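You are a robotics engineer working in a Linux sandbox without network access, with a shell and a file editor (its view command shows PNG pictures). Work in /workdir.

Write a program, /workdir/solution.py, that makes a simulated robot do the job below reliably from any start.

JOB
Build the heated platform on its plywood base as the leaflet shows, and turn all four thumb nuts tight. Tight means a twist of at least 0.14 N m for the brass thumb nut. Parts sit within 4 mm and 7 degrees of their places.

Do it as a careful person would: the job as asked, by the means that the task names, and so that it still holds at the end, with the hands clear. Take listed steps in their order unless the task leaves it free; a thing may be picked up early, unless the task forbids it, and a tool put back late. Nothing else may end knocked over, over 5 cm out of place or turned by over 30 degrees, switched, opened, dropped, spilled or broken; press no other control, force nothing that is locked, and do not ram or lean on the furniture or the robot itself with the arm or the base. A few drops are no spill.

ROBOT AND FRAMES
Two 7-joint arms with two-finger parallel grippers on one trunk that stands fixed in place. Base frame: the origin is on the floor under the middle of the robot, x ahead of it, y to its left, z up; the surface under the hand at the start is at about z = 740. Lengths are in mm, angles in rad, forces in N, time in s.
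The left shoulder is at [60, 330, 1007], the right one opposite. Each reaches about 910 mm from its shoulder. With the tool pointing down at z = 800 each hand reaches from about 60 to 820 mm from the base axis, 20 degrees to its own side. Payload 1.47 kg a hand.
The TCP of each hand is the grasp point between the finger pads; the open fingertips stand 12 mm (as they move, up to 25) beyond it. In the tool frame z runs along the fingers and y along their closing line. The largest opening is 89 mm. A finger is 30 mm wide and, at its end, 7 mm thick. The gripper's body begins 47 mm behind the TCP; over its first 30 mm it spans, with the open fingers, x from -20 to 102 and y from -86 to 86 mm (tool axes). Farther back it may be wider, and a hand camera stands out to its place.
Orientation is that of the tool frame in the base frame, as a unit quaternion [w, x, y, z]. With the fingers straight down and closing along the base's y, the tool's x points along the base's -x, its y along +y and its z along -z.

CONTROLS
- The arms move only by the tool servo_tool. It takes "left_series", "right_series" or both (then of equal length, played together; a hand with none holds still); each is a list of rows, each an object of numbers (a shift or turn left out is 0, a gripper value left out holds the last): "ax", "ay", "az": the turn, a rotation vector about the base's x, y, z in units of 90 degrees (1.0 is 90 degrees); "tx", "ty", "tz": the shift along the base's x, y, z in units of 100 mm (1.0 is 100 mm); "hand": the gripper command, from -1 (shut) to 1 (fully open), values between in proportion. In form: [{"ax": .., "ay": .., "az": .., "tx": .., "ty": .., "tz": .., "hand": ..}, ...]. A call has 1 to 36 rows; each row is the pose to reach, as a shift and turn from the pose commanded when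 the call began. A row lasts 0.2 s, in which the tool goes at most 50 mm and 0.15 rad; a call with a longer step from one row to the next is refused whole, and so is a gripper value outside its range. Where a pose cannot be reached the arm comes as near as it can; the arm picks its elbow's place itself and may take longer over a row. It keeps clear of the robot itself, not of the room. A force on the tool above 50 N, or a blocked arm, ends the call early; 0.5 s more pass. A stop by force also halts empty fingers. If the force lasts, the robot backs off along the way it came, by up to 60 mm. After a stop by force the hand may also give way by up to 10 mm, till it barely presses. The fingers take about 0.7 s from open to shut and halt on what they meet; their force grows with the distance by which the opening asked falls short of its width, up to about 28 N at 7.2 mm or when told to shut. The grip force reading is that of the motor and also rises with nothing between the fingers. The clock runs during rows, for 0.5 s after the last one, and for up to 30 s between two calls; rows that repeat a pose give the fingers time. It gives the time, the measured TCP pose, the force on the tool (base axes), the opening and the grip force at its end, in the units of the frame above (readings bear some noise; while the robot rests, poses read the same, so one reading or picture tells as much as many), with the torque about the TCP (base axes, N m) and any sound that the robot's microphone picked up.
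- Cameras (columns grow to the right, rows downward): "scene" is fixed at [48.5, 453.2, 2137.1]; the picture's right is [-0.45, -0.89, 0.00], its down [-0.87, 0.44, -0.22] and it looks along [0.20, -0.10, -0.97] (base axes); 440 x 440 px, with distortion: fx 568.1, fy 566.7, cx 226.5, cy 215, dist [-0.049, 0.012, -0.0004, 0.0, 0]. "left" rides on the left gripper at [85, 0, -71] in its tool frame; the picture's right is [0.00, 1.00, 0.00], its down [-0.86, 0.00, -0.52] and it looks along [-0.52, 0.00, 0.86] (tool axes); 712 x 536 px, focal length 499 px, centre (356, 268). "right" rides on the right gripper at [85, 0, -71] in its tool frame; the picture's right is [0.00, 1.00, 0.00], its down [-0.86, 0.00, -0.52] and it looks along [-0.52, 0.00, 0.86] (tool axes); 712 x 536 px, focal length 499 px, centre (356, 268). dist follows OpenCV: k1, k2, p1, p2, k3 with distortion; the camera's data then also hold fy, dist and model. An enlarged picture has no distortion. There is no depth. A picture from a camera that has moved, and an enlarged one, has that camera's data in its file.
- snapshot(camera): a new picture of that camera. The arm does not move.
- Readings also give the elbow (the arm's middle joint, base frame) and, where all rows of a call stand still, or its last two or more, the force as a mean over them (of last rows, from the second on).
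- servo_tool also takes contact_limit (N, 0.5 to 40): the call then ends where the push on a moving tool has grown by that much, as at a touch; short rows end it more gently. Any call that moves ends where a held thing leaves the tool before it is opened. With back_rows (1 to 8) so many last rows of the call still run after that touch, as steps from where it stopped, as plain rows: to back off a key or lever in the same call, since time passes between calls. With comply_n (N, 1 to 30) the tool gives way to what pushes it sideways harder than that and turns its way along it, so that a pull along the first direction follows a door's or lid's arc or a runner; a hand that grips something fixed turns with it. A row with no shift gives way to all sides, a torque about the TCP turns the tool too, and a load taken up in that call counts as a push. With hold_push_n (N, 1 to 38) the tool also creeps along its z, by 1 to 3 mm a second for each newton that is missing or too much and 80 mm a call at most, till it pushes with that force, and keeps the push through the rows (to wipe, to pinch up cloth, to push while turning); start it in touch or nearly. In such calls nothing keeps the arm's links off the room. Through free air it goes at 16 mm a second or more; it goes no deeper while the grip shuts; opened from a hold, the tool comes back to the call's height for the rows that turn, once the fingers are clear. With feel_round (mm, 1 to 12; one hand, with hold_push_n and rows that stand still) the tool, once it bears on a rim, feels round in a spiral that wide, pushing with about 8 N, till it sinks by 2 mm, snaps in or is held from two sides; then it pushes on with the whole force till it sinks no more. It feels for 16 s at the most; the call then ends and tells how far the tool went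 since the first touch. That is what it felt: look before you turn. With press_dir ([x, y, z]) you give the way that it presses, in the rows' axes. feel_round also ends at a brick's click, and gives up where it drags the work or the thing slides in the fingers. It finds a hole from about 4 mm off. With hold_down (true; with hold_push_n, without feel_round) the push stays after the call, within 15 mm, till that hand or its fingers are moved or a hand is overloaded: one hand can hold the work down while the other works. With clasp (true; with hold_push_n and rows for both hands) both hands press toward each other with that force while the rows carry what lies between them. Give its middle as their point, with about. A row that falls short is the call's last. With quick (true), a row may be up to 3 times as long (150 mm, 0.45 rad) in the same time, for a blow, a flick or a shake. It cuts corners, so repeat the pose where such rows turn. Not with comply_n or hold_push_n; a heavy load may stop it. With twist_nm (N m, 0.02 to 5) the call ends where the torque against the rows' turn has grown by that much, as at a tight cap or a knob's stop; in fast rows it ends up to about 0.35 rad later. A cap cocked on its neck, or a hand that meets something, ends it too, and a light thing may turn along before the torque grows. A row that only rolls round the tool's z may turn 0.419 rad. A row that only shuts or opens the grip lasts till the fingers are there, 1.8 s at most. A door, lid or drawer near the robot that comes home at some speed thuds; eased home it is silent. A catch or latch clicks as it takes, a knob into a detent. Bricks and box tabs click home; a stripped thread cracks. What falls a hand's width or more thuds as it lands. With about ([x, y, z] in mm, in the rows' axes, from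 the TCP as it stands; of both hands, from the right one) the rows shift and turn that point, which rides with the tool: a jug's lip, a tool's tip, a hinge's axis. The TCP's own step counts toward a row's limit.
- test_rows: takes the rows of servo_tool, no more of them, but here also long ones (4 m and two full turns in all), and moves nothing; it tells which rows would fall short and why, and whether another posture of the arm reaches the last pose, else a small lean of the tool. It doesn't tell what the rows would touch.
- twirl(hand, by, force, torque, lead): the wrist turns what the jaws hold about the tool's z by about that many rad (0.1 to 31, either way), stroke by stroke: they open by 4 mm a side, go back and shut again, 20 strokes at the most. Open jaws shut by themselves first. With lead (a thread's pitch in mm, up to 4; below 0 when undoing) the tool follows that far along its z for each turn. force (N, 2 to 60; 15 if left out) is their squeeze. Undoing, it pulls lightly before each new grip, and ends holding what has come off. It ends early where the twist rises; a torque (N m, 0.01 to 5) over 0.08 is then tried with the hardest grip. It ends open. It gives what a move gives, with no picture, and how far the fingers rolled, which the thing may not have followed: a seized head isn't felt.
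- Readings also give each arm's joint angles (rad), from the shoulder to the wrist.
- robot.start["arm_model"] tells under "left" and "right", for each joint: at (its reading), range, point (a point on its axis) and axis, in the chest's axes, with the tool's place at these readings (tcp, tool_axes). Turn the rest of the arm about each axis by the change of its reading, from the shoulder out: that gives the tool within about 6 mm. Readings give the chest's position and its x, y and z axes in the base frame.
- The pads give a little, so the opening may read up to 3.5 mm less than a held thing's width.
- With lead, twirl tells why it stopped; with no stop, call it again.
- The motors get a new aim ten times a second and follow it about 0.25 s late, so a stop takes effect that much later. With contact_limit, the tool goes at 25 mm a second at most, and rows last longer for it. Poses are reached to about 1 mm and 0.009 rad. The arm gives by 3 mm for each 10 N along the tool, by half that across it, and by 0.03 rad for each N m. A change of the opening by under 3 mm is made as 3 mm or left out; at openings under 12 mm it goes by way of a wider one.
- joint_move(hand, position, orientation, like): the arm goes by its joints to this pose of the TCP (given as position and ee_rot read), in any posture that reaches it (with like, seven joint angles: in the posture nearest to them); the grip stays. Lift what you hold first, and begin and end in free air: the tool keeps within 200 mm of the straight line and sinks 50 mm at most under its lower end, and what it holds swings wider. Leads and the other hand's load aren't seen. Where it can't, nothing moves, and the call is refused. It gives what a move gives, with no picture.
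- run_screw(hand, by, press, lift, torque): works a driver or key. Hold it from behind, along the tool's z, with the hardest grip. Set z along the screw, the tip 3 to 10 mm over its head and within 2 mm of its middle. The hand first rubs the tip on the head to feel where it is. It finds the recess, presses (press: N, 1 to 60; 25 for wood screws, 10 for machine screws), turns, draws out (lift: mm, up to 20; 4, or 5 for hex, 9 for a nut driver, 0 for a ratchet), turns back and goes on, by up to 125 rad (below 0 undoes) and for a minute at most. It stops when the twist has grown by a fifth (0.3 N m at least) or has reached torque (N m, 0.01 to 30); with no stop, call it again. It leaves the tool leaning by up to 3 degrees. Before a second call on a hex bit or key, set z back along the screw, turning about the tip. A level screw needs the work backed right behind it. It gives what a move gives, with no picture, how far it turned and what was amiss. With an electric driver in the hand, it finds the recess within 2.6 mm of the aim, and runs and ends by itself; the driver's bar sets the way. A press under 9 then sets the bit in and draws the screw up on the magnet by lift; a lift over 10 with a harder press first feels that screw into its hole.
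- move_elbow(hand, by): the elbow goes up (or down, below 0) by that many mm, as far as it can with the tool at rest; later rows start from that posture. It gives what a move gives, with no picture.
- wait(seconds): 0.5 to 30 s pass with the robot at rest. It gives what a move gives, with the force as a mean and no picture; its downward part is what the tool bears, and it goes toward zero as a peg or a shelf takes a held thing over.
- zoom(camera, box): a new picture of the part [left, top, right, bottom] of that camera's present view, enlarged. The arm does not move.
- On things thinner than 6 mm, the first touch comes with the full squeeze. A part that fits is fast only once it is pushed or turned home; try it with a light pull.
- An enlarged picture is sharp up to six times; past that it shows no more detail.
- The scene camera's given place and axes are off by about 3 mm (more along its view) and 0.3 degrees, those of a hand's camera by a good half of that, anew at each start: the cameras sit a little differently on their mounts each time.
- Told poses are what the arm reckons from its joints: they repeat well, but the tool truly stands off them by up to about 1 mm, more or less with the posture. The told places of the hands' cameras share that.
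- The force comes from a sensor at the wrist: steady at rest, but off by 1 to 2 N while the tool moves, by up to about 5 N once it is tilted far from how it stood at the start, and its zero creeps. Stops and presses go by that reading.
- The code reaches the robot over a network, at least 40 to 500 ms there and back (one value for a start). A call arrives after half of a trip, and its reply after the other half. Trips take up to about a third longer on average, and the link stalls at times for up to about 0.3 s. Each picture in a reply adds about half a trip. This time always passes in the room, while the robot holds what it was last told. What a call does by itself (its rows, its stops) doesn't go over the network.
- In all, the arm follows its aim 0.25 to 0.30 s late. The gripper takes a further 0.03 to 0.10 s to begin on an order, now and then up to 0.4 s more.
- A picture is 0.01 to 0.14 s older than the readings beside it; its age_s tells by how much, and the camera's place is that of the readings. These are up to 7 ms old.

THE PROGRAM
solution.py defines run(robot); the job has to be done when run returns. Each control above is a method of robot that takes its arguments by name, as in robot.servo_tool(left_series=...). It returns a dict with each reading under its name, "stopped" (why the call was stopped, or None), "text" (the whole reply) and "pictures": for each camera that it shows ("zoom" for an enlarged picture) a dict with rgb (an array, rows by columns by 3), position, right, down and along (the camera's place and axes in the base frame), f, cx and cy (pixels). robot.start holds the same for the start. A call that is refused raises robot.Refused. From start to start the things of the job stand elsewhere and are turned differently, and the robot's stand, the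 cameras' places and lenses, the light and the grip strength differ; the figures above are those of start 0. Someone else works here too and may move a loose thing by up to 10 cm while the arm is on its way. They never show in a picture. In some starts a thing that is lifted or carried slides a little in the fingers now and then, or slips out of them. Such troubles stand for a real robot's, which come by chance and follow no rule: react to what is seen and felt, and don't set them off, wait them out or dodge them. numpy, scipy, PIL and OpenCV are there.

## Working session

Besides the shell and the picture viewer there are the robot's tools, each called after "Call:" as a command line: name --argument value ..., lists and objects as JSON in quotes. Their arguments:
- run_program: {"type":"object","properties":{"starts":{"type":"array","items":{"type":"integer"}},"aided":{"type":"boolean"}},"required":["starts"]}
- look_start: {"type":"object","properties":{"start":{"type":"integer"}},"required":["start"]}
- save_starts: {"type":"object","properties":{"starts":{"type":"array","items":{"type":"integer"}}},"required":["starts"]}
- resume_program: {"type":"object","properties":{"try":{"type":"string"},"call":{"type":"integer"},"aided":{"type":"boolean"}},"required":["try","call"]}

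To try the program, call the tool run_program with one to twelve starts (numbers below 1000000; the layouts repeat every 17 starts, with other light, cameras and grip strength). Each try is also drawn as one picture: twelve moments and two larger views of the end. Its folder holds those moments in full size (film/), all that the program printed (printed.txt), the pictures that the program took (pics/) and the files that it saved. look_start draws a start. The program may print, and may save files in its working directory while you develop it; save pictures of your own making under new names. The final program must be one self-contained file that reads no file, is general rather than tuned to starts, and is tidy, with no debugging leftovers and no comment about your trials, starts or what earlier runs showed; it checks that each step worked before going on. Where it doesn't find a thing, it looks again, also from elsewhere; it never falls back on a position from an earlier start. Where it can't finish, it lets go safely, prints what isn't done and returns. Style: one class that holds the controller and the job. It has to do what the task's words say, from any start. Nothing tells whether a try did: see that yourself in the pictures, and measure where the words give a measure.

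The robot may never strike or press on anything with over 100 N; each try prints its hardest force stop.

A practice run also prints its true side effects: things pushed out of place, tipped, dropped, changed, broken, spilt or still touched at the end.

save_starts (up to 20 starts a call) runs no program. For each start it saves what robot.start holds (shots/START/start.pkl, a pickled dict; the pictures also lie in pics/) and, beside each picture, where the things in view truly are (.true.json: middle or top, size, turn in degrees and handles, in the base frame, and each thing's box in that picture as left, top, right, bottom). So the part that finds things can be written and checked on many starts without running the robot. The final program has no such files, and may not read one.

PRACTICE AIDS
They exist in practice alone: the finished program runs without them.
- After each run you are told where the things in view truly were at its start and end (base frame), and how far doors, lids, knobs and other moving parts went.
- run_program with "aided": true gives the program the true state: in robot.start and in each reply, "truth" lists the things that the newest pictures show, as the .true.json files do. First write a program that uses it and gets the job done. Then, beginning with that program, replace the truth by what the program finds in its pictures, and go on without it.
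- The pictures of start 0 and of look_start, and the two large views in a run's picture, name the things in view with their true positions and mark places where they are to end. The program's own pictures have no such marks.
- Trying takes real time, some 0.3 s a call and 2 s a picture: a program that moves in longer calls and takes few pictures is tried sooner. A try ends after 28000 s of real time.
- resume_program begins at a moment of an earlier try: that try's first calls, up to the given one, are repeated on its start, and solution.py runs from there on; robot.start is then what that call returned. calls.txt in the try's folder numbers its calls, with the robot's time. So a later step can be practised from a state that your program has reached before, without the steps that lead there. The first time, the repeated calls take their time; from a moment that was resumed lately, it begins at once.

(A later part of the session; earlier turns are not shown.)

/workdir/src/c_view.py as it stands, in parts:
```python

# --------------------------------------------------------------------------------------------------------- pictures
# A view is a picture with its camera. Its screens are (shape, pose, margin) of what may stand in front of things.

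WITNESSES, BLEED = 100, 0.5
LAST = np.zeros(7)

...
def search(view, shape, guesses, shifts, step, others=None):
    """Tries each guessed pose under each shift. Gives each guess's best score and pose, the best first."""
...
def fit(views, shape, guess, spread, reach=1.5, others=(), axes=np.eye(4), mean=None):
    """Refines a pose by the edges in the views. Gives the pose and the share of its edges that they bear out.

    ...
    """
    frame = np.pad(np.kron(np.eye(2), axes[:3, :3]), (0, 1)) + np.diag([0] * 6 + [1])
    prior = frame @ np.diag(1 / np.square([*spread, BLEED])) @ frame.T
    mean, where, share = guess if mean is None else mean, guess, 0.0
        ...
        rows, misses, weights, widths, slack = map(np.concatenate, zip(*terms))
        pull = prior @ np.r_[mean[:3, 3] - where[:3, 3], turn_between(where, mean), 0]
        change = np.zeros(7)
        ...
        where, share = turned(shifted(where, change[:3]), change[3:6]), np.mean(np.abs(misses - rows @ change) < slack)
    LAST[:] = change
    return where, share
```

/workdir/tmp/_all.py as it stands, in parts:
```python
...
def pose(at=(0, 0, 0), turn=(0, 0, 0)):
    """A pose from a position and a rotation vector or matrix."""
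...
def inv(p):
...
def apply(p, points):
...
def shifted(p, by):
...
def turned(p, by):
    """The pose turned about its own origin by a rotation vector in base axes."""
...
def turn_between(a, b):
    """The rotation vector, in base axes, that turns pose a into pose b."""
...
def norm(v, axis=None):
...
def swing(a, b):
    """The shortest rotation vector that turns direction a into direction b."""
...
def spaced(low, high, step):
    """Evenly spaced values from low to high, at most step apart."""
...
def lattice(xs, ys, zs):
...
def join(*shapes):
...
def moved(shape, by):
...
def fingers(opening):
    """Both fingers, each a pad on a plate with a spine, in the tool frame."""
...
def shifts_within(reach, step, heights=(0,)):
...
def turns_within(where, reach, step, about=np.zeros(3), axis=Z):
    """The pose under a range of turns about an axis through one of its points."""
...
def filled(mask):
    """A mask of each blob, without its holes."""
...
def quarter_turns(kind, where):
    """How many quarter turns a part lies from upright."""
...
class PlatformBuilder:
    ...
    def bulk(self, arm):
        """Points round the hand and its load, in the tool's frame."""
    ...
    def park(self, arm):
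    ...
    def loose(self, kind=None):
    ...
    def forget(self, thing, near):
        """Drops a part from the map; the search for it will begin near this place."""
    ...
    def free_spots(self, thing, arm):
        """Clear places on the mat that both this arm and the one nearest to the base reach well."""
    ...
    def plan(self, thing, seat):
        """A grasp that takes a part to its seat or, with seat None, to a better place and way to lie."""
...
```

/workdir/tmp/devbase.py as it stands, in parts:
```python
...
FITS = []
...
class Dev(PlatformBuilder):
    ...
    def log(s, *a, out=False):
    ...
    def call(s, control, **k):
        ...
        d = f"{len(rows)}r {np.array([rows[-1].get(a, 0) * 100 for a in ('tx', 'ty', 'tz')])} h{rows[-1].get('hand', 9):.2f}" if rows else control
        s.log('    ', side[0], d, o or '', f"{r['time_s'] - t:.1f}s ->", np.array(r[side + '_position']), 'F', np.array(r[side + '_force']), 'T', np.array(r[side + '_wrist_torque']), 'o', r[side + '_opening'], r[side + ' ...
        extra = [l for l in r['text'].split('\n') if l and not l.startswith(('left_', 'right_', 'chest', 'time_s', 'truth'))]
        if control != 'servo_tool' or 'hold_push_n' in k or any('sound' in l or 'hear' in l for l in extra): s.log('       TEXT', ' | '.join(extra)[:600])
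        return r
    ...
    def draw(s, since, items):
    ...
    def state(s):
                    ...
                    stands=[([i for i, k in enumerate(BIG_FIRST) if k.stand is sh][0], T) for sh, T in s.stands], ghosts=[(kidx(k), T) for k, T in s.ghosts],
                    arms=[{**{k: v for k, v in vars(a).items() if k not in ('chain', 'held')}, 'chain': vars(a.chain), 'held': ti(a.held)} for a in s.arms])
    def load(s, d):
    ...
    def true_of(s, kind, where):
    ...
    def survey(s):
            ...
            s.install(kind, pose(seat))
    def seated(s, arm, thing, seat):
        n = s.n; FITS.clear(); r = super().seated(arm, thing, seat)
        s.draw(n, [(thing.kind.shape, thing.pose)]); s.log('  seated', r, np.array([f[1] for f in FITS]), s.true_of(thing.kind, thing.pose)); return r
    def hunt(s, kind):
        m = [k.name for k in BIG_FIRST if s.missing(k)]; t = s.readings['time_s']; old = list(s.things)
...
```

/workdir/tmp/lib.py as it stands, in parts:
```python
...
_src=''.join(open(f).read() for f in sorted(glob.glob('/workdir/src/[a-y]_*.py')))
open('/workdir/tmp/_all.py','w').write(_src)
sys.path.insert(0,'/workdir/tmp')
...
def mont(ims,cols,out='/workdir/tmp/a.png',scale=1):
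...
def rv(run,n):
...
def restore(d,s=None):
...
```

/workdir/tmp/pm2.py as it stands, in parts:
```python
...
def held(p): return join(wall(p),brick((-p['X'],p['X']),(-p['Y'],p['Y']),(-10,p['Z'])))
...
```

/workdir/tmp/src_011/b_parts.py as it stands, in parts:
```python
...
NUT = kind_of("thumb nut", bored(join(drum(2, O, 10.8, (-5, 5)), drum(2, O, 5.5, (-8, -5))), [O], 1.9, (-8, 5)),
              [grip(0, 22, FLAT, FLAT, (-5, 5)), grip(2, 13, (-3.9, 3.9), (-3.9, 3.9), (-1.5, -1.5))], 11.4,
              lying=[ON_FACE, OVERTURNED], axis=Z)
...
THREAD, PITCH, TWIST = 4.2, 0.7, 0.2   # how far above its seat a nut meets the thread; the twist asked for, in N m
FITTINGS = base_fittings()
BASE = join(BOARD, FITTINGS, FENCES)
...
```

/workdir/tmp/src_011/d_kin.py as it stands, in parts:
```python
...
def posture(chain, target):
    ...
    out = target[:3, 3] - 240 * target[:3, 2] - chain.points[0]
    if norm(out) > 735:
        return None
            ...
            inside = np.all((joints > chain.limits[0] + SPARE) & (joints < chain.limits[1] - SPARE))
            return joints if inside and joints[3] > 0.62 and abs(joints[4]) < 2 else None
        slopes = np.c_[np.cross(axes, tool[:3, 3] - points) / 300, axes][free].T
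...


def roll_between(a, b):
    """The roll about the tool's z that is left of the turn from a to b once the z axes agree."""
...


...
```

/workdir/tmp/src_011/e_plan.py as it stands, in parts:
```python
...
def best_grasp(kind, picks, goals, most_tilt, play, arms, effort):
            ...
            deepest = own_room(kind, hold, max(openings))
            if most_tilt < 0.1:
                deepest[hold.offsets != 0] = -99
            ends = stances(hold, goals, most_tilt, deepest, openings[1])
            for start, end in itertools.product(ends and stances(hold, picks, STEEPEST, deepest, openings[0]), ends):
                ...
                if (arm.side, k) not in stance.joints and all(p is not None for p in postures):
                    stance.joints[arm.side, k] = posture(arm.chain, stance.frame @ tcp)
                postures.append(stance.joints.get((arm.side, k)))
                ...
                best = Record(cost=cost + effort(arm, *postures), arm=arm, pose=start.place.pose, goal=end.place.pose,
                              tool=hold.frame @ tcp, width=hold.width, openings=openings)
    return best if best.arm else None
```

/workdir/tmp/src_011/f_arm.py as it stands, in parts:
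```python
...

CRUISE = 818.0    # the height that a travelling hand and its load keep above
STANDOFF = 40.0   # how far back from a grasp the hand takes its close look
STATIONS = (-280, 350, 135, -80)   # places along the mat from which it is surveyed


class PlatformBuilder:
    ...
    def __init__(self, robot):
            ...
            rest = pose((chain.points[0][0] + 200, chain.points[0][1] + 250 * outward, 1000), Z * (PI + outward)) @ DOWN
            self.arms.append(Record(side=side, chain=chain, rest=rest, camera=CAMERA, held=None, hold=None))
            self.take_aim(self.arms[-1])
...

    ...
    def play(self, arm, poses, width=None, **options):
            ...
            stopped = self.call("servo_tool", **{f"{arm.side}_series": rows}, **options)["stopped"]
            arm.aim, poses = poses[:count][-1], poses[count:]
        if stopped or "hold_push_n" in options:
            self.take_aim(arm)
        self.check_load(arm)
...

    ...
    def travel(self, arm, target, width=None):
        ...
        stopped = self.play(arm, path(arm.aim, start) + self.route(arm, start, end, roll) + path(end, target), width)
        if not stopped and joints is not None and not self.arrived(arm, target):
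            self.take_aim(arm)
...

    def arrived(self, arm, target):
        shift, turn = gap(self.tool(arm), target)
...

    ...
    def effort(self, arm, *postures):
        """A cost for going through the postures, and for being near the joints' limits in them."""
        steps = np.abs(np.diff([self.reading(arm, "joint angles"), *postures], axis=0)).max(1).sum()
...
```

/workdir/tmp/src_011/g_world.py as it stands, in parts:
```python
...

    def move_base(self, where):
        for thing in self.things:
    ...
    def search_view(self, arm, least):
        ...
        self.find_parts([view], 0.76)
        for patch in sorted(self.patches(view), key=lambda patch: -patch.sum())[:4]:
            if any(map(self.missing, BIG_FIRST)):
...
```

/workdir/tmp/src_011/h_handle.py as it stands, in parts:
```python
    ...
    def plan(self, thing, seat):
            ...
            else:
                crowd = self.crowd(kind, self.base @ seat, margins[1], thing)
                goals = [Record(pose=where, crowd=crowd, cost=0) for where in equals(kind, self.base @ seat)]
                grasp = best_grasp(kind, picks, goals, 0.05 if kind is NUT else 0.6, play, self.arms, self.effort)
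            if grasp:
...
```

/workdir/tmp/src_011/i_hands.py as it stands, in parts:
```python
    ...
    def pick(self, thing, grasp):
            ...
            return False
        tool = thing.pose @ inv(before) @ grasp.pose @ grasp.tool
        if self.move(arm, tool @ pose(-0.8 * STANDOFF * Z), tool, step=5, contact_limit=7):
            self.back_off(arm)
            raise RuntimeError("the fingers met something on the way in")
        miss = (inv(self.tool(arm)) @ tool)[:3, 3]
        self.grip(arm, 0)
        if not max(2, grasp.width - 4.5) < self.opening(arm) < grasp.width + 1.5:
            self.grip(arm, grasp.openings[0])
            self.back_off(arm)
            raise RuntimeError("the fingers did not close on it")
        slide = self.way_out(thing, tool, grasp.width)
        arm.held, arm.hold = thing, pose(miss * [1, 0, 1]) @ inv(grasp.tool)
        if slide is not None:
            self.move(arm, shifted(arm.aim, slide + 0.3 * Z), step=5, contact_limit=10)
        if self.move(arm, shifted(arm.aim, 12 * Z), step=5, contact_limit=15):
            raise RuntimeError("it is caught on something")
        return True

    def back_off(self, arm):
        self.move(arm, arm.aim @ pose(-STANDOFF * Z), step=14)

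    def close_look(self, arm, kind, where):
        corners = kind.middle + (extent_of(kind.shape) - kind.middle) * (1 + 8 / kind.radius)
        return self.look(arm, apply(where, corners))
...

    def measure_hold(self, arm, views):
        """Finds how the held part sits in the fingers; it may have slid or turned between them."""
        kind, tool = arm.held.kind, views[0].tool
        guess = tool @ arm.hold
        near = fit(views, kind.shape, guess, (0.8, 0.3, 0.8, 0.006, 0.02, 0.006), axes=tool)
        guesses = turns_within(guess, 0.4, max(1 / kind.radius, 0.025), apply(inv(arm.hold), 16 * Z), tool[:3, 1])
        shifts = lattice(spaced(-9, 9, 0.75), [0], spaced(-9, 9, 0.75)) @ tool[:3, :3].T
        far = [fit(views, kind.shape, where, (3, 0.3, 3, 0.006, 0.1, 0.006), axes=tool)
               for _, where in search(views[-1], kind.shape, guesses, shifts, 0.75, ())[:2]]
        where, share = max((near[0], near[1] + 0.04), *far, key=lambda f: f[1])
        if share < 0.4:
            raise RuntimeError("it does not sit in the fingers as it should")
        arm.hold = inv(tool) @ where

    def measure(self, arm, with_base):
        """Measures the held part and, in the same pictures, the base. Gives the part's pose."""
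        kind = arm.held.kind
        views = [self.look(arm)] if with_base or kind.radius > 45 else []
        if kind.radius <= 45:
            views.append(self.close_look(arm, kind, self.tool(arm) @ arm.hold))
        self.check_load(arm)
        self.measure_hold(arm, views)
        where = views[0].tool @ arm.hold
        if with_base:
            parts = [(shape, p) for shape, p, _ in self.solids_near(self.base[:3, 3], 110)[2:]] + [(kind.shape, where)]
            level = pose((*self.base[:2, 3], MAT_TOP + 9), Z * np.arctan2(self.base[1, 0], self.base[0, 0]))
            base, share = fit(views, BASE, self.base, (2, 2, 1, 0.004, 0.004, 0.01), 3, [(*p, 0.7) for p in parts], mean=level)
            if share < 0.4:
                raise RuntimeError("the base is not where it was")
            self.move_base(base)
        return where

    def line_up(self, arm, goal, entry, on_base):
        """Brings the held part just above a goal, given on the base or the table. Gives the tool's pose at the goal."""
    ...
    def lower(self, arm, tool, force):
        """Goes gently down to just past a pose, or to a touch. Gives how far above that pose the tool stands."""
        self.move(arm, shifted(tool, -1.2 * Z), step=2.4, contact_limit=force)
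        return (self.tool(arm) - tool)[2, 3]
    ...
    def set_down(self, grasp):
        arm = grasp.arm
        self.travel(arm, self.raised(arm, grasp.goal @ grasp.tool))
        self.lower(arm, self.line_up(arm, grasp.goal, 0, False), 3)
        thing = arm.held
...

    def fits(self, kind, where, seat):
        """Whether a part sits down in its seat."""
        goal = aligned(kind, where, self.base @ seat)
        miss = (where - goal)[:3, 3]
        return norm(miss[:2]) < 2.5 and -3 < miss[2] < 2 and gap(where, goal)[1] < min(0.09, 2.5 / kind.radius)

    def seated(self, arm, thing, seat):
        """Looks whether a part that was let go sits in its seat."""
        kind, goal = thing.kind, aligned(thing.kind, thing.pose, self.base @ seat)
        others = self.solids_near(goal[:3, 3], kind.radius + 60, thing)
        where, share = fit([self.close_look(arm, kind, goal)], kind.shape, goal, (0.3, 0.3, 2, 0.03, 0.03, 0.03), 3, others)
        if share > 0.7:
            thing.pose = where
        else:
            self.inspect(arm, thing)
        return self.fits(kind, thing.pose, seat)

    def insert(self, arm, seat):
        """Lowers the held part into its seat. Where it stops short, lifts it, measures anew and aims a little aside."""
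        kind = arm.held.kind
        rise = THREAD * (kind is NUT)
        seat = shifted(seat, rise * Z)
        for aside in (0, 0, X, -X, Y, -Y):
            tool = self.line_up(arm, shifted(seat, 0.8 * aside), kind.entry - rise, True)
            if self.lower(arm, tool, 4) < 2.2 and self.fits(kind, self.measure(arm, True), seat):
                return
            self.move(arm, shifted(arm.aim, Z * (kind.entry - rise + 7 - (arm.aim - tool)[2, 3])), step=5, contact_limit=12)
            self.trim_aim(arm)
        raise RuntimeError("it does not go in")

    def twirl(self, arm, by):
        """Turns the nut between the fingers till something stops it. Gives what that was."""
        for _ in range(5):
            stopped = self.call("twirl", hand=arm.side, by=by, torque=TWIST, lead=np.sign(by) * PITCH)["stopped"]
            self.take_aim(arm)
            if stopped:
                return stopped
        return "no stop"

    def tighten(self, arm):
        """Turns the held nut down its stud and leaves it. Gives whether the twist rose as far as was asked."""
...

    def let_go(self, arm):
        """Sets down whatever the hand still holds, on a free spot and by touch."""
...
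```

```bash
cd /workdir; cat > tmp/ed.py <<'E'
def sub(f,a,b,c=1):
    f='/workdir/src/'+f if '/' not in f else f
    s=open(f).read(); assert s.count(a)>=1,(f,a); assert c==0 or s.count(a)==1,(f,a,s.count(a)); open(f,'w').write(s.replace(a,b))
def between(f,a,b,new):
    f='/workdir/src/'+f if '/' not in f else f
    s=open(f).read(); i=s.index(a); j=s.index(b,i) if b else len(s); open(f,'w').write(s[:i]+new+s[j:])
E
python3 - <<'E'
import sys; sys.path.insert(0,'/workdir/tmp')
from ed import *
sub('c_view.py','WITNESSES, BLEED = 100, 0.5\nLAST = np.zeros(7)','WITNESSES = 100\nBLEED, BLEED_SPREAD = -0.25, 0.4')
sub('c_view.py','    LAST[:] = change\n','')
sub('c_view.py','[*spread, BLEED]','[*spread, BLEED_SPREAD]')
sub('c_view.py','turn_between(where, mean), 0]','turn_between(where, mean), BLEED]')
sub('d_kin.py','joints[3] > 0.62','joints[3] > 0.7')
sub('d_kin.py','norm(out) > 735','norm(out) > 725')
sub('d_kin.py','''def roll_between(a, b):''','''def working_posture(chain, target):
    """The posture for a grasp, if the arm also reaches the places from which it comes down to it."""
    joints = posture(chain, target)
    above = (pose((x, y, CRUISE + 45), target[:3, :3]) for x, y, _ in apply(target, [0 * Z, -STANDOFF * Z]))
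    return None if joints is None or any(posture(chain, p) is None for p in above) else joints


def roll_between(a, b):''')
sub('f_arm.py','''CRUISE = 818.0    # the height that a travelling hand and its load keep above
STANDOFF = 40.0   # how far back from a grasp the hand takes its close look
''','')
sub('d_kin.py','''SPARE = ''','''CRUISE = 818.0    # the height that a travelling hand and its load keep above
STANDOFF = 40.0   # how far back from a grasp the hand takes its close look
SPARE = ''')
sub('e_plan.py','= posture(arm.chain, stance.frame @ tcp)','= working_posture(arm.chain, stance.frame @ tcp)')
sub('e_plan.py','tool=hold.frame @ tcp, width=hold.width, openings=openings)','tool=hold.frame @ tcp, width=hold.width, openings=openings, joints=postures[0])')
sub('f_arm.py','''STATIONS = (-280, 350, 135, -80)   # places along the mat from which it is surveyed
''','''STATIONS = (-280, 350, 135, -80)   # places along the mat from which it is surveyed
FELL_SHORT = "the arm fell short"
''')
sub('f_arm.py','camera=CAMERA, held=None, hold=None))','camera=CAMERA, held=None, failed=[]))')
sub('f_arm.py','''            arm.aim, poses = poses[:count][-1], poses[count:]
        if stopped or "hold_push_n" in options:''','''            arm.aim, poses = poses[:count][-1], poses[count:]
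            stopped = stopped or (None if self.arrived(arm, arm.aim) else FELL_SHORT)
        if stopped:''')
between('f_arm.py','        if not stopped and joints is not None and not self.arrived','    def arrived','''        if stopped == FELL_SHORT and joints is not None:
            shift, turn = gap(arm.aim, end)
            if shift > 30 or turn > 0.3:
                self.unwind(arm, shifted(end, 70 * Z), joints)
            stopped = self.move(arm, target)
        if stopped:
            raise RuntimeError(f"the {arm.side} hand did not get there")
        self.trim_aim(arm)

    def unwind(self, arm, target, joints):
        """Goes up, and then by the joints, where a straight way has led into a joint's limit."""
        self.move(arm, shifted(self.raised(arm, arm.aim), 70 * Z))
        self.call("joint_move", hand=arm.side, position=target[:3, 3].tolist(), like=joints.tolist(),
                  orientation=np.roll(Rotation.from_matrix(target[:3, :3]).as_quat(), 1).tolist())
        self.take_aim(arm)

''')
between('f_arm.py','''        """A cost for going through the postures''',None,'''        """A cost for going through the postures, for being near the joints' limits, and for repeating a failed grasp."""
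        steps = np.abs(np.diff([self.reading(arm, "joint angles"), *postures], axis=0)).max(1).sum()
        room = np.minimum(postures - arm.chain.limits[0], arm.chain.limits[1] - postures)
        stretch = np.maximum(1.1 - np.array(postures)[:, 3], 0).sum()
        repeats = sum(np.abs(joints - postures[0]).max() < 0.12 for joints in arm.failed)
        return (0.15 * steps + np.maximum(0.5 - room, 0).sum() + stretch + repeats ** 2
                + 0.7 * self.arrived(arm, arm.rest))
''')
sub('g_world.py','key=lambda patch: -patch.sum())[:4]','key=np.sum, reverse=True)[:4]')
between('g_world.py','    def move_base','    # ------','''    def measure_base(self, views, others=()):
        """Finds the base anew, by its own edges and those of the parts on it; it has some play between its fences."""
        seated = [thing for thing in self.things if thing.seat is not None]
        work = join(BASE, *(moved(thing.kind.shape, thing.seat[:3, 3]) for thing in seated))
        level = pose((*self.base[:2, 3], MAT_TOP + 9), Z * np.arctan2(self.base[1, 0], self.base[0, 0]))
        found = search(views[0], work, turns_within(level, 0.04, 0.02), shifts_within(8, 1), 1, others)
        base, share = fit(views, work, found[0][1] if found else level, (3, 3, 1, 0.004, 0.004, 0.02), 2, others, mean=level)
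        if share < 0.3:
            raise RuntimeError("the base is not where it was")
        for thing in seated:
            thing.pose = base @ inv(self.base) @ thing.pose
        self.base = base

''')
sub('h_handle.py','crowd = self.crowd(kind, self.base @ seat, margins[1], thing)','crowd = self.crowd(kind, self.base @ seat, margins[1], thing)')
sub('h_handle.py','0.05 if kind is NUT else 0.6, play','0.6, play')
sub('e_plan.py','''            if most_tilt < 0.1:
                deepest[hold.offsets != 0] = -99
''','')
between('i_hands.py','        miss = (inv(self.tool(arm)) @ tool)','    def back_off','''        miss = (inv(self.tool(arm)) @ tool)[:3, 3]
        self.grip(arm, 0)
        if not max(2, grasp.width - 4.5) < self.opening(arm) < grasp.width + 1.5:
            self.grip(arm, grasp.openings[0])
            self.back_off(arm)
            raise RuntimeError("the fingers did not close on it")
        slide = self.way_out(thing, tool, grasp.width)
        arm.held = thing
        arm.hold = arm.first_hold = pose(miss * [1, 0, 1]) @ inv(grasp.tool)
        if slide is not None:
            self.move(arm, shifted(arm.aim, slide + 0.3 * Z), step=5, contact_limit=10)
        low = arm.aim
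        if self.move(arm, shifted(low, 8 * Z), step=5, contact_limit=15) or self.reading(arm, "force")[2] < empty - 3:
            self.move(arm, low, step=2.4, contact_limit=10)
            self.release(arm, grasp.openings[0])
            raise RuntimeError("it is caught on something")
        return True

''')
sub('i_hands.py','''        tool = thing.pose @ inv(before) @ grasp.pose @ grasp.tool
''','''        tool, empty = thing.pose @ inv(before) @ grasp.pose @ grasp.tool, self.reading(arm, "force")[2]
''')
between('i_hands.py','    def measure_hold','    def line_up','''    def measure_hold(self, arm, views):
        """Finds how the held part sits in the fingers; it may have slid or turned between them."""
        kind, tool = arm.held.kind, views[0].tool
        guesses = turns_within(tool @ arm.hold, 0.4, max(1 / kind.radius, 0.025), apply(inv(arm.hold), 16 * Z), tool[:3, 1])
        shifts = lattice(spaced(-9, 9, 0.75), [0], spaced(-9, 9, 0.75)) @ tool[:3, :3].T
        guesses = [tool @ arm.hold] + [where for _, where in search(views[-1], kind.shape, guesses, shifts, 0.75, ())[:2]]
        fits = [fit(views, kind.shape, guess, (3, 0.3, 3, 0.006, 0.1, 0.006), axes=tool) for guess in guesses]
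        where, share = max((fits[0][0], fits[0][1] + 0.04), *fits[1:], key=lambda f: f[1])
        if share < 0.4:
            raise RuntimeError("it does not sit in the fingers as it should")
        first = tool @ arm.first_hold
        near, near_share = fit(views, kind.shape, where, (0.5, 0.3, 0.5, 0.006, 0.02, 0.006), axes=tool, mean=first)
        if gap(near, first)[0] < 1.8 and gap(near, first)[1] < 0.04 and near_share > share - 0.15:
            arm.hold = inv(tool) @ near
        else:
            arm.hold = arm.first_hold = inv(tool) @ where

    def measure(self, arm, with_base):
        """Measures the held part and, in the same pictures, the base. Gives the part's pose."""
        kind = arm.held.kind
        views = [self.look(arm)] if with_base or kind.radius > 45 else []
        if kind.radius <= 45:
            views.append(self.close_look(arm, kind, self.tool(arm) @ arm.hold))
        self.check_load(arm)
        self.measure_hold(arm, views)
        where = views[0].tool @ arm.hold
        if with_base:
            self.measure_base(views[:1], [(kind.shape, where, 0.7)])
        return where

''')
sub('i_hands.py','shifted(tool, -1.2 * Z)','shifted(tool, -1.5 * Z)')
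between('i_hands.py','    def fits','    def let_go','''    def fits(self, kind, where, seat):
        """Whether all of a part lies close to where it belongs."""
        goal = aligned(kind, where, self.base @ seat)
        miss = apply(where, kind.points) - apply(goal, kind.points)
        return max(norm(miss[:, :2], 1).max(), np.abs(miss[:, 2]).max()) < 3.3 and gap(where, goal)[1] < 0.11

    def seated(self, arm, thing, seat):
        """Looks whether a part that was let go sits in its seat."""
        kind, goal = thing.kind, aligned(thing.kind, thing.pose, self.base @ seat)
        others = self.solids_near(goal[:3, 3], kind.radius + 60, thing)
        where, share = fit([self.close_look(arm, kind, goal)], kind.shape, goal, (0.5, 0.5, 1.5, 0.03, 0.03, 0.03), 3, others)
        if share > 0.7:
            thing.pose = where
        else:
            self.inspect(arm, thing)
        return self.fits(kind, thing.pose, seat)

    def insert(self, arm, seat):
        """Lowers the held part into its seat. Where it stops short, lifts it, measures anew and aims a little aside."""
        kind = arm.held.kind
        for aside in (0, 0, X, -X, Y, -Y):
            tool = self.line_up(arm, shifted(seat, 0.8 * aside), kind.entry, True)
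            if self.lower(arm, tool, 4) < min(3.3, kind.entry / 2) and self.fits(kind, self.measure(arm, True), seat):
                return
            self.move(arm, shifted(arm.aim, Z * (kind.entry + 7 - (arm.aim - tool)[2, 3])), step=5, contact_limit=12)
            self.trim_aim(arm)
        raise RuntimeError("it does not go in")

    def twirl(self, arm, by):
        """Turns the nut between the fingers. Gives the angle, and whether the twist rose as far as was asked."""
        angle, stopped = 0.0, None
        while not stopped and angle < 0.9 * abs(by):
            reply = self.call("twirl", hand=arm.side, by=float(np.clip(by, -31, 31)), torque=TWIST, lead=np.sign(by) * PITCH)
            angle, stopped = angle + max(abs(reply["fingers rolled"]), 1), reply["stopped"]
            self.take_aim(arm)
        return angle, "rose to the torque" in (stopped or "")

    def tighten(self, nut):
        """Turns a nut that stands on its stud down till it is tight."""
        arm = min(self.arms, key=lambda a: gap(a.aim, nut.pose)[0])
        level = turned(arm.aim, swing(arm.aim[:3, 2], -Z))[:3, :3]
        self.travel(arm, pose(nut.pose[:3, 3] + (NUT_DEPTH + STANDOFF) * Z, level), 32)
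        self.measure_base([self.look(arm)])
        seat, nut.seat = nut.seat, None
        if not self.seated(arm, nut, shifted(seat, nut.rise * Z)) and norm((nut.pose - self.base @ seat)[:2, 3]) > 3.3:
            raise RuntimeError("it has come off its stud")
        nut.seat = seat
        tool = pose(nut.pose[:3, 3] + NUT_DEPTH * Z, level)
        if self.move(arm, shifted(tool, 0.8 * STANDOFF * Z), tool, step=5, contact_limit=7):
            self.back_off(arm)
            raise RuntimeError("the fingers met something on the way in")
''')
E
grep -n "rolled" -r runs/011_start22/log.txt | head -2; grep -n "rolled" tmp/*.py | head
```

```text
322:[256 465s]        TEXT fingers rolled: 20.595 | strokes: 7
324:[257 525s]        TEXT fingers rolled: 15.708 | strokes: 6
```

```bash
cd /workdir; python3 - <<'E'
import sys; sys.path.insert(0,'/workdir/tmp')
from ed import *
between('i_hands.py','    def seated','    def insert','''    def review(self, arm, thing, seat):
        """Measures a part that should be in or near a seat."""
        kind, goal = thing.kind, aligned(thing.kind, thing.pose, self.base @ seat)
        others = self.solids_near(goal[:3, 3], kind.radius + 60, thing)
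        where, share = fit([self.close_look(arm, kind, goal)], kind.shape, goal, (0.5, 0.5, 1.5, 0.03, 0.03, 0.03), 3, others)
        if share > 0.65:
            thing.pose = where
        else:
            self.inspect(arm, thing)

''')
between('i_hands.py','    def twirl',None,'''    def twirl(self, arm, by):
        """Turns the nut between the fingers by an angle or to a stop. Gives the angle, and whether the twist rose."""
        angle, stopped = 0.0, None
        while not stopped and angle < abs(by) - 1:
            reply = self.call("twirl", hand=arm.side, by=float(np.sign(by) * min(abs(by) - angle, 31)), torque=TWIST,
                              lead=float(np.sign(by) * PITCH))
            angle, stopped = angle + max(abs(reply["fingers rolled"]), 1), reply["stopped"]
            self.take_aim(arm)
        return angle, "rose to the torque" in (stopped or "")

    def tighten(self, nut):
        """Turns a nut that stands on its stud down till it is tight. One that jams on the way is undone again."""
        arm = min(self.arms, key=lambda a: gap(a.aim, nut.pose)[0])
        upright = turned(arm.aim, swing(arm.aim[:3, 2], -Z))[:3, :3]
        self.travel(arm, pose(nut.pose[:3, 3] + (NUT_DEPTH + STANDOFF) * Z, upright), 32)
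        self.measure_base([self.look(arm)])
        self.review(arm, nut, inv(self.base) @ nut.pose)
        x, y, rise = (inv(self.base @ nut.seat) @ nut.pose)[:3, 3]
        if np.hypot(x, y) > 5:
            nut.seat = None
            raise RuntimeError("it has come off its stud")
        self.reach_in(arm, pose(nut.pose[:3, 3] + NUT_DEPTH * Z, upright))
        angle, tight = self.twirl(arm, 55)
        sunk = min(angle * PITCH / (2 * PI), rise)
        jammed = tight and min(rise, THREAD) - sunk > 2
        if jammed:
            self.twirl(arm, -angle - 2)
            self.grip(arm, 32)
        elif tight:
            nut.pose = shifted(nut.pose, -sunk * Z)
        self.back_off(arm)
        if jammed or not tight:
            raise RuntimeError("it jammed on the thread" if jammed else "it did not get tight")

    def let_go(self, arm):
        """Sets down whatever the hand still holds, on a free spot and by touch."""
        thing = arm.held
        self.move(arm, self.raised(arm, arm.aim), step=5, contact_limit=25)
        for spot, _ in self.free_spots(thing, arm):
            points = apply(arm.aim @ arm.hold, thing.kind.points)
            low = min(points[:, 2].min(), apply(arm.aim, self.bulk(arm)[:8])[:, 2].min())
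            tool = shifted(arm.aim, spot - [*points.mean(0)[:2], low])
            if working_posture(arm.chain, tool) is not None:
                self.travel(arm, shifted(tool, 25 * Z))
                self.lower(arm, shifted(tool, -8 * Z), 3)
                break
        self.release(arm, min(self.opening(arm) + 12, FULL_OPENING))
        self.forget(thing, thing.pose[:3, 3])

    # ------------------------------------------------------------------------------------------------------ the steps

    def choose(self, kind, seat):
        """A loose part and a grasp for it, and whether that leads straight to the seat."""
        things = sorted(self.loose(kind), key=lambda t: (t.failures, gap(t.pose, self.base @ seat)[0]))
        for goal, thing in itertools.product((seat, None), things):
            grasp = (goal is None or quarter_turns(kind, thing.pose) == 0) and self.plan(thing, goal)
            if grasp:
                return thing, grasp, goal is not None
        self.forget(things[0], things[0].pose[:3, 3])
        raise RuntimeError("no grasp is in reach")

    def advance(self, kind, seat):
        """Takes one part into the seat, or one move nearer to it. A nut goes as far as the start of its thread."""
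        if self.last_seen is not None or not self.loose(kind):
            self.hunt(kind)
        goal = shifted(seat, THREAD * (kind is NUT) * Z)
        thing, grasp, direct = self.choose(kind, goal)
        arm = grasp.arm
        try:
            if not self.pick(thing, grasp):
                return
            self.travel(arm, self.raised(arm, grasp.goal @ grasp.tool))
            if not direct:
                return self.set_down(grasp)
            self.insert(arm, goal)
            self.release(arm, grasp.openings[1])
            self.review(arm, thing, goal)
            if not self.fits(kind, thing.pose, goal):
                raise RuntimeError("it did not stay in its seat")
            thing.seat = seat
        except (RuntimeError, self.robot.Refused):
            thing.failures += 1
            arm.failed.append(grasp.joints)
            raise

    def install(self, kind, seat):
        """Works at one seat till it is filled. Gives whether that came about."""
        for _ in range(16):
            try:
                for arm in self.arms:
                    if arm.held:
                        self.let_go(arm)
                part = next((thing for thing in self.things if thing.seat is seat), None)
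                if part is None:
                    self.advance(kind, seat)
                    continue
                if kind is NUT:
                    self.tighten(part)
                return True
            except (RuntimeError, self.robot.Refused) as trouble:
                print(f"{kind.name}: {trouble}")
        return False

    def withdraw(self):
        """Sets down anything that is still held, and takes both hands out of the way."""
        for arm in self.arms:
            try:
                if arm.held:
                    self.let_go(arm)
                if self.leaflet is not None:
                    self.park(arm)
            except (RuntimeError, self.robot.Refused) as trouble:
                print(f"withdrawing: {trouble}")

    def build(self):
        steps = [(kind, pose(seat)) for kind, seats in STEPS for seat in seats]
        try:
            self.survey()
            while steps and self.install(*steps[0]):
                steps.pop(0)
        except (RuntimeError, self.robot.Refused) as trouble:
            print(f"survey: {trouble}")
        self.withdraw()
        print("Not fitted: " + ", ".join(kind.name for kind, _ in steps) if steps else "The platform is built.")
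''')
sub('i_hands.py','''        if self.move(arm, tool @ pose(-0.8 * STANDOFF * Z), tool, step=5, contact_limit=7):
            self.back_off(arm)
            raise RuntimeError("the fingers met something on the way in")
''','''        self.reach_in(arm, tool)
''')
sub('i_hands.py','''    def back_off(self, arm):''','''    def reach_in(self, arm, tool):
        if self.move(arm, tool @ pose(-0.8 * STANDOFF * Z), tool, step=5, contact_limit=7):
            self.back_off(arm)
            raise RuntimeError("the fingers met something on the way in")

    def back_off(self, arm):''')
sub('i_hands.py','''        self.travel(arm, self.raised(arm, grasp.goal @ grasp.tool))
        self.lower(arm, self.line_up''','''        self.lower(arm, self.line_up''')
sub('b_parts.py','(-1.5, -1.5))], 11.4,','(-1.5, -1.5))], 7.2,')
sub('b_parts.py','FITTINGS = base_fittings()','NUT_DEPTH = 20.7                       # from the TCP to the middle of a nut that is being turned\nFITTINGS = base_fittings()')
sub('tmp/devbase.py','''    def seated(s, arm, thing, seat):
        n = s.n; FITS.clear(); r = super().seated(arm, thing, seat)
        s.draw(n, [(thing.kind.shape, thing.pose)]); s.log('  seated', r, np.array([f[1] for f in FITS]), s.true_of(thing.kind, thing.pose)); return r
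''','''    def review(s, arm, thing, seat):
        n = s.n; FITS.clear(); super().review(arm, thing, seat)
        s.draw(n, [(thing.kind.shape, thing.pose)]); s.log('  review', np.array([f[1] for f in FITS]), 'in base', (inv(s.base) @ thing.pose)[:3, 3], s.true_of(thing.kind, thing.pose))
    def tighten(s, nut):
        if s.skip(nut): return
        try: super().tighten(nut)
        except RuntimeError as e: s.log('TROUBLE tighten', e, out=True); raise
    def skip(s, nut): return False
''')
sub('tmp/devbase.py',"'o', r[side + '_opening']","'o', r[side + '_opening']")
sub('tmp/devbase.py','''        if control != 'servo_tool' or''','''        if any('reach' in l or 'short' in l for l in extra): s.log('       SHORT', r[side + '_joint angles'], ' | '.join(extra)[:400], out=True)
        elif control != 'servo_tool' or''')
sub('tmp/devbase.py',"{k: v for k, v in vars(a).items() if k not in ('chain', 'held')}","{k: v for k, v in vars(a).items() if k not in ('chain', 'held')}")
E
cat > solution.py <<'E'
def run(robot):
    r=robot.twirl(hand='right',by=0.5,torque=0.2,lead=0.7)
    print({k:v for k,v in r.items() if not k.startswith(('left','right','chest','text'))})
E
```

```text
(no output)
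```

Call:
resume_program --try "011_start31" --call 56

```text
start 31: the program ran to its end; ended at 135 s after 1 calls; force stops 0; side effects: none; picture: runs/013_start31/film.png
truly, at the start (base frame, mm): platform wall middle [681.0, 602.0, 767.0], turned -90.0 degrees; clamp bar middle [432.0, 437.0, 755.0], turned 66.0 degrees; idler roller middle [558.0, 505.0, 769.0], turned -90.0 degrees; platform wall middle [681.0, 78.0, 767.0], turned -90.0 degrees; clamp bar middle [418.0, 205.0, 755.0], turned -170.0 degrees; geared roller middle [564.0, 175.0, 769.0], turned -90.0 degrees; nylon spacer middle [450.0, 744.0, 747.0], turned -18.0 degrees; bearing block middle [717.0, 532.0, 751.0], turned 98.0 degrees; nylon spacer middle [505.0, 612.0, 761.0], turned -66.0 degrees; bearing block middle [558.0, 553.0, 761.0], turned 174.0 degrees; nylon spacer middle [476.0, 540.0, 761.0], turned -166.0 degrees; bearing block middle [439.0, 630.0, 761.0], turned -16.0 degrees; nylon spacer middle [488.0, 680.0, 761.0], turned 62.0 degrees; bearing block middle [443.0, 575.0, 761.0], turned 0.0 degrees; platform heater middle [589.0, 650.0, 768.0], turned -90.0 degrees; roller motor middle [418.0, -43.0, 765.0], turned 145.0 degrees
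truly, at the end (base frame, mm): platform wall middle [681.0, 602.0, 767.0], turned -90.0 degrees; clamp bar middle [432.0, 437.0, 755.0], turned 66.0 degrees; idler roller middle [558.0, 505.0, 769.0], turned -90.0 degrees; platform wall middle [681.0, 78.0, 767.0], turned -90.0 degrees; clamp bar middle [418.0, 205.0, 755.0], turned -170.0 degrees; geared roller middle [564.0, 175.0, 769.0], turned -90.0 degrees; nylon spacer middle [450.0, 744.0, 747.0], turned -18.0 degrees; bearing block middle [717.0, 532.0, 751.0], turned 98.0 degrees; nylon spacer middle [619.0, 307.0, 771.0], turned -71.0 degrees; bearing block middle [558.0, 553.0, 761.0], turned 174.0 degrees; nylon spacer middle [619.0, 399.0, 771.0], turned 154.0 degrees; bearing block middle [439.0, 630.0, 761.0], turned -16.0 degrees; nylon spacer middle [527.0, 399.0, 771.0], turned 62.0 degrees; bearing block middle [443.0, 575.0, 761.0], turned 0.0 degrees; platform heater middle [589.0, 650.0, 768.0], turned -90.0 degrees; roller motor middle [418.0, -43.0, 765.0], turned 145.0 degrees
{'stopped': 'the jaws are shut, and hold nothing', 'time_s': 134.5, 'fingers rolled': 0.0, 'strokes': 0, 'pictures': {}}
```

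```bash
cd /workdir; cat > tmp/t22.py <<'E'
import sys,re; sys.path.insert(0,'tmp')
from t18 import *
np.set_printoptions(precision=2)
H={};S={};B=[];T=[]
for run in sys.argv[1:]:
    for ses in sessions(run):
        if run=='011_start18' and ses[0][0]>398: continue
        g=None;prev=None
        for n,low in ses[:3]:
            vs=views_at(run,n); b=restore(vs[0].state,0); arm=[a for a in b.arms if a.held][0]; kind=arm.held.kind; tool=vs[0].tool
            if g is None: g=fh=h=arm.hold
            arm.hold,arm.first_hold=h,fh
            b.base=shifted(turned(b.base,Z*np.random.uniform(-.03,.03)),np.r_[np.random.uniform(-5,5,2),0])
            t=time.time(); b.measure_hold(arm,vs); w=tool@arm.hold; b.measure_base(vs[:1],[(kind.shape,w,.7)]); T.append(time.time()-t)
            if arm.first_hold is not fh: print(run,n,kind.name,'SLID',(arm.hold-fh)[:3,3],np.degrees(turn_between(fh,arm.hold)))
            h,fh=arm.hold,arm.first_hold; base=b.base
            H.setdefault(kind.name,[]).append(np.r_[(h-g)[:3,3],np.degrees(turn_between(g,h))])
            if prev is not None: B.append(np.r_[(base-prev)[:3,3],np.degrees(turn_between(prev,base))])
            prev=base
            if low:
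                seats=np.array([x for k,x in STEPS if k is kind][0],float)+[0,0,THREAD*(kind is NUT)]; p=(inv(base)@w)[:3,3]; d=p-seats[norm(seats-p,1).argmin()]
                if d[2]<9: S.setdefault(kind.name,[]).append(d)
print('base step rms',np.sqrt(np.mean(np.square(B),0)),'max',np.abs(B).max(0),'time',np.mean(T),np.max(T))
for k in H: print(f'{k:14}','hold mean',np.mean(H[k],0)[[0,2,4]],'max',np.abs(H[k]).max(0)[[0,2,4]],'| seat mean',np.mean(S[k],0),'max',np.abs(S[k]).max(0))
E
export OMP_NUM_THREADS=1; time (python3 tmp/t22.py 011_start12 011_start31 > tmp/o1 & sleep 2; python3 tmp/t22.py 011_start18 011_start22 >tmp/o2; wait); cat tmp/o1 tmp/o2; cat tmp/t14.py; head -c 1500 tmp/t8.py
```

```text
base step rms [0.31 0.38 0.24 0.08 0.06 0.14] max [0.83 1.   0.62 0.21 0.19 0.61] time 1.4820604909930313 3.3280107975006104
spacer         hold mean [-0.26 -0.39  0.15] max [0.84 0.83 0.36] | seat mean [ 0.19  0.15 -0.26] max [0.76 0.91 0.46]
wall           hold mean [-0.08 -0.05  0.05] max [0.22 0.16 0.27] | seat mean [ 0.11 -0.5  -0.34] max [0.11 0.5  0.34]
bearing block  hold mean [-0.07 -0.09  0.11] max [0.45 0.69 0.24] | seat mean [-0.42  0.15  0.04] max [1.69 0.34 1.37]
011_start18 92 wall SLID [ 0.77 -0.03 -2.05] [ 0.01  0.01 -0.04]
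011_start18 245 clamp bar SLID [ 1.74 -0.1  -2.37] [-0.01  0.29 -0.06]
011_start22 285 thumb nut SLID [-0.1  -0.02 -1.11] [-0.02 -0.04 -0.  ]
base step rms [0.25 0.34 0.29 0.06 0.05 0.14] max [0.74 1.06 1.07 0.16 0.18 0.61] time 1.4756539132859972 3.791022300720215
spacer         hold mean [-0.15 -0.43  0.23] max [0.36 0.72 0.69] | seat mean [ 0.3   0.34 -0.6 ] max [1.03 1.34 1.4 ]
wall           hold mean [ 0.3  -0.62  0.27] max [0.78 2.16 0.49] | seat mean [0.14 0.36 0.07] max [0.37 1.05 0.57]
bearing block  hold mean [ 0.15  0.08 -0.15] max [0.6  0.6  0.45] | seat mean [ 0.01  0.25 -0.03] max [1.09 0.46 0.62]
motor          hold mean [0.74 0.53 0.13] max [0.93 0.72 0.44] | seat mean [-0.11 -0.45  0.87] max [0.5  0.58 1.13]
heater         hold mean [ 0.09  0.05 -0.13] max [0.38 0.25 0.19] | seat mean [-0.03  0.04 -0.05] max [0.41 0.19 0.17]
clamp bar      hold mean [ 0.22 -0.54  0.27] max [1.77 2.6  0.58] | seat mean [0.27 0.04 0.91] max [1.43 0.28 1.66]
thumb nut      hold mean [-0.17 -0.32  0.06] max [0.69 1.11 0.45] | seat mean [-0.1   0.03 -0.1 ] max [1.16 0.38 1.4 ]
geared roller  hold mean [-0.33  0.    0.06] max [0.36 0.06 0.1 ] | seat mean [ 0.39  0.14 -0.47] max [0.39 0.14 0.47]
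idler roller   hold mean [-0.27 -0.19 -0.16] max [0.37 0.27 0.18] | seat mean [ 0.57  0.25 -0.73] max [0.57 0.25 0.73]
from lib import *
for s in map(int,sys.argv[1:]):
    b=world(s); out=[]; t0=time.time(); worst=0
    for arm in b.arms:
        b.readings[arm.side+'_joint angles']=posture(arm.chain,arm.rest)
    for kind,seats in STEPS:
        for seat in seats:
            seat=pose(seat)
            for leg in range(5):
                if not b.loose(kind): out.append(kind.name[:3]+'?'); break
                t=time.time()
                try: thing,g,direct=b.choose(kind,seat)
                except RuntimeError as e: out.append('FAIL '+kind.name); break
                worst=max(worst,time.time()-t)
                tl=[np.degrees(np.arccos(min(1,-(p@g.tool)[2,2]))) for p in (g.pose,g.goal)]
                slide=b.way_out(thing,g.pose@g.tool,g.width)
                out.append(f"{kind.name.split()[0][:3]}{'' if direct else '>'}{g.arm.side[0].upper()}{g.cost:.1f}"+('' if max(tl)<3 else '(%.0f,%.0f)'%tuple(tl))+('!' if g.openings[1]-g.width<5 else '')+('' if slide is None else f' slide{slide.round()}'))
                b.readings[g.arm.side+'_joint angles']=posture(g.arm.chain,g.goal@g.tool)
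                thing.pose=g.goal
                if direct: thing.seat=seat; break
    print(s,'%.0fs %.1f'%(time.time()-t0,worst),' '.join(out))
from lib import *
ims=[]
for a in sys.argv[1:]:
    s,k=map(int,a.split(':')); b=world(s); v=survey(s)[k]
    im=draw(v,[(t.kind.shape,t.pose) for t in b.things])
    for m in b.patches(v):
        cv2.drawContours(im,cv2.findContours(m,cv2.RETR_EXTERNAL,cv2.CHAIN_APPROX_NONE)[0],-1,(255,0,255),1)
    cv2.putText(im,a,(5,20),0,.7,(0,0,255),2); ims.append(im)
mont(ims,3,scale=.8)Traceback (most recent call last):
  File "/workdir/tmp/t22.py", line 24, in <module>
    for k in H: print(f'{k:14}','hold mean',np.mean(H[k],0)[[0,2,4]],'max',np.abs(H[k]).max(0)[[0,2,4]],'| seat mean',np.mean(S[k],0),'max',np.abs(S[k]).max(0))
                                                                                                                              ~^^^
KeyError: 'motor'

real	2m32.440s
user	3m32.705s
sys	0m22.397s
```

```bash
cd /workdir; W=220 ./lg 011_start18 86 100; cat > tmp/t23.py <<'E'
import sys,re; sys.path.insert(0,'tmp')
from t18 import *
ims=[]
for n in (92,245):
    v=rv('011_start18',n); b=restore(v.state,0); arm=[a for a in b.arms if a.held][0]; kind=arm.held.kind; tool=v.tool; g=tool@arm.hold
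    w,sh=fit([v],kind.shape,g,(3,0.3,3,0.006,0.1,0.006),axes=tool)
    w2,sh2=fit([v],kind.shape,w,(.5,0.3,.5,0.006,0.02,0.006),axes=tool,mean=g)
    print(sh,sh2,(inv(tool)@w2-arm.hold)[:3,3])
    im=draw(v,[(kind.shape,w2)]); ims.append(im)
mont(ims,2)
E
python3 tmp/t23.py
```

```text
[87 185s] inspect wall [631.07 -23.11 757.21] r[-0.04 -0.08 90.02] d[-1.16 -0.94 -0.03] r[0.04 -0.02 0.14] [0.91 0.9] tr[-0.06 1.11 2.04] yaw -90.0 tilt 0
[92 194s] measure hold d[0.22 -0.02 0.07] r[0.03 0.06 -0.03] base d[0.06 -0.56 0.44] r[-0.24 -0.28 0.17] [0.81 0.75 0.81 0.77] in base [-0.45 -61.8 67.1] r[0.6 0.2 179.85] tr[0.13 1.18 2.91] yaw -90.0 tilt 0
[94 198s] measure hold d[0.3 -0.02 -0.68] r[-0.01 0.14 -0.02] base d[0.22 -0.14 -0.04] r[0.2 0.22 0.11] [0.85 0.95 0.94 0.82] in base [-0.51 -61.81 13.87] r[0.01 -0.7 179.79] tr[-0.38 0.63 1.93] yaw -90.0 tilt 1
[96 203s] lower left -0.93 d[0.03 -0.18 -0.93] r[-0.08 -0.04 -0.17]
[97 203s] measure hold d[0.13 -0.01 -0.47] r[-0.02 0.02 -0.01] base d[-0.1 0. -0.45] r[0.05 0.13 -0.1] [0.99 0.98 0.98 1.] in base [0.23 -61.82 -0.15] r[-0.25 -0.41 179.89] tr[-0.33 0.25 1.26] yaw -90.0 tilt 0
[97 203s] fits True d[0.18 -0.22 -0.15] r[-0.16 -0.26 -0.11]
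[100 206s] fits True d[0.04 -0.01 -0.12] r[-0.19 -0.19 -0.07]
[100 206s] seated True [0.93] tr[-0.2 0.02 0.23] yaw -90.0 tilt 0
[100 206s] INSTALL wall [0. -62. 0.] True 24s real 445
[100 206s] choose bearing block [558.98 445.4 759.52] direct left cost 1.9 w 13 open [23.0, 19.0] tool [-0. 0. 18.86] r[0. 180. 0.] tilts [0, 0] 0.3cpu
0.945054945054945 0.8080808080808081 [ 0.228 -0.02  -0.013]
1.0 0.8421052631578947 [ 0.072  0.012 -0.312]
```

View /workdir/tmp/a.png

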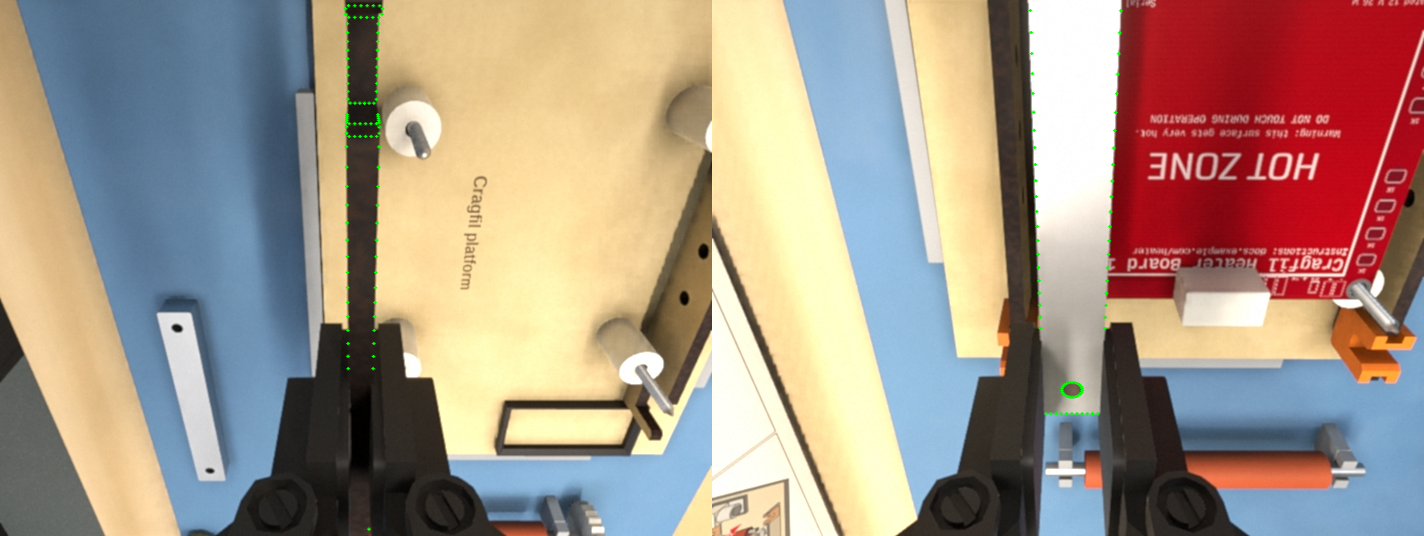

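```bash
cd /workdir; python3 - <<'E'
import sys; sys.path.insert(0,'/workdir/tmp')
from ed import *
sub('i_hands.py','gap(near, first)[0] < 1.8 and gap(near, first)[1] < 0.04 and near_share > share - 0.15','gap(near, first)[0] < 1.4 and gap(near, first)[1] < 0.04 and near_share > 0.75 * share')
E
cat tmp/t7.py; mkdir -p tmp/oldworld; cp tmp/world*.pkl tmp/oldworld/
```

```text
from lib import *
NAME={'platform wall':WALL,'clamp bar':BAR,'idler roller':IDLER,'geared roller':GEARED,'nylon spacer':SPACER,'bearing block':BLOCK,'platform heater':HEATER,'roller motor':MOTOR}
if __name__=='__main__':
  ims=[]
  for s in map(int,sys.argv[1:]):
    b=fresh(s); b.find_layout(); vs=survey(s); t=time.time()
    b.map_out(vs)
    print(s,'time %.0f'%(time.time()-t),(b.mat[:2,3]-offs[s]).round(1),(b.base[:2,3]-offs[s]).round(1),'missing',[k.name for k in BIG_FIRST if b.missing(k)],' '.join('%s%.2f'%(t.kind.name.split()[-1][:3],t.score)+('' if t.pose[2,2]>.995 else '/%.0f'%np.degrees(np.arccos(t.pose[2,2]))) for t in b.things if t.score<.8 or t.pose[2,2]<.995),len(b.stands))
    dump(b,f'world{s}.pkl')
    for t in json.load(open(f'/workdir/shots/{s}/pics/000_scene.true.json'))['things']:
        k=NAME.get(t['name'])
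        if k:
            e=min([(norm(apply(x.pose,k.middle)-t['centre']),x.score) for x in b.things if x.kind is k],default=(99,0))
            if e[0]>3: print('   off',t['name'],t['centre'],t['tilt'],np.round(e,2))
```

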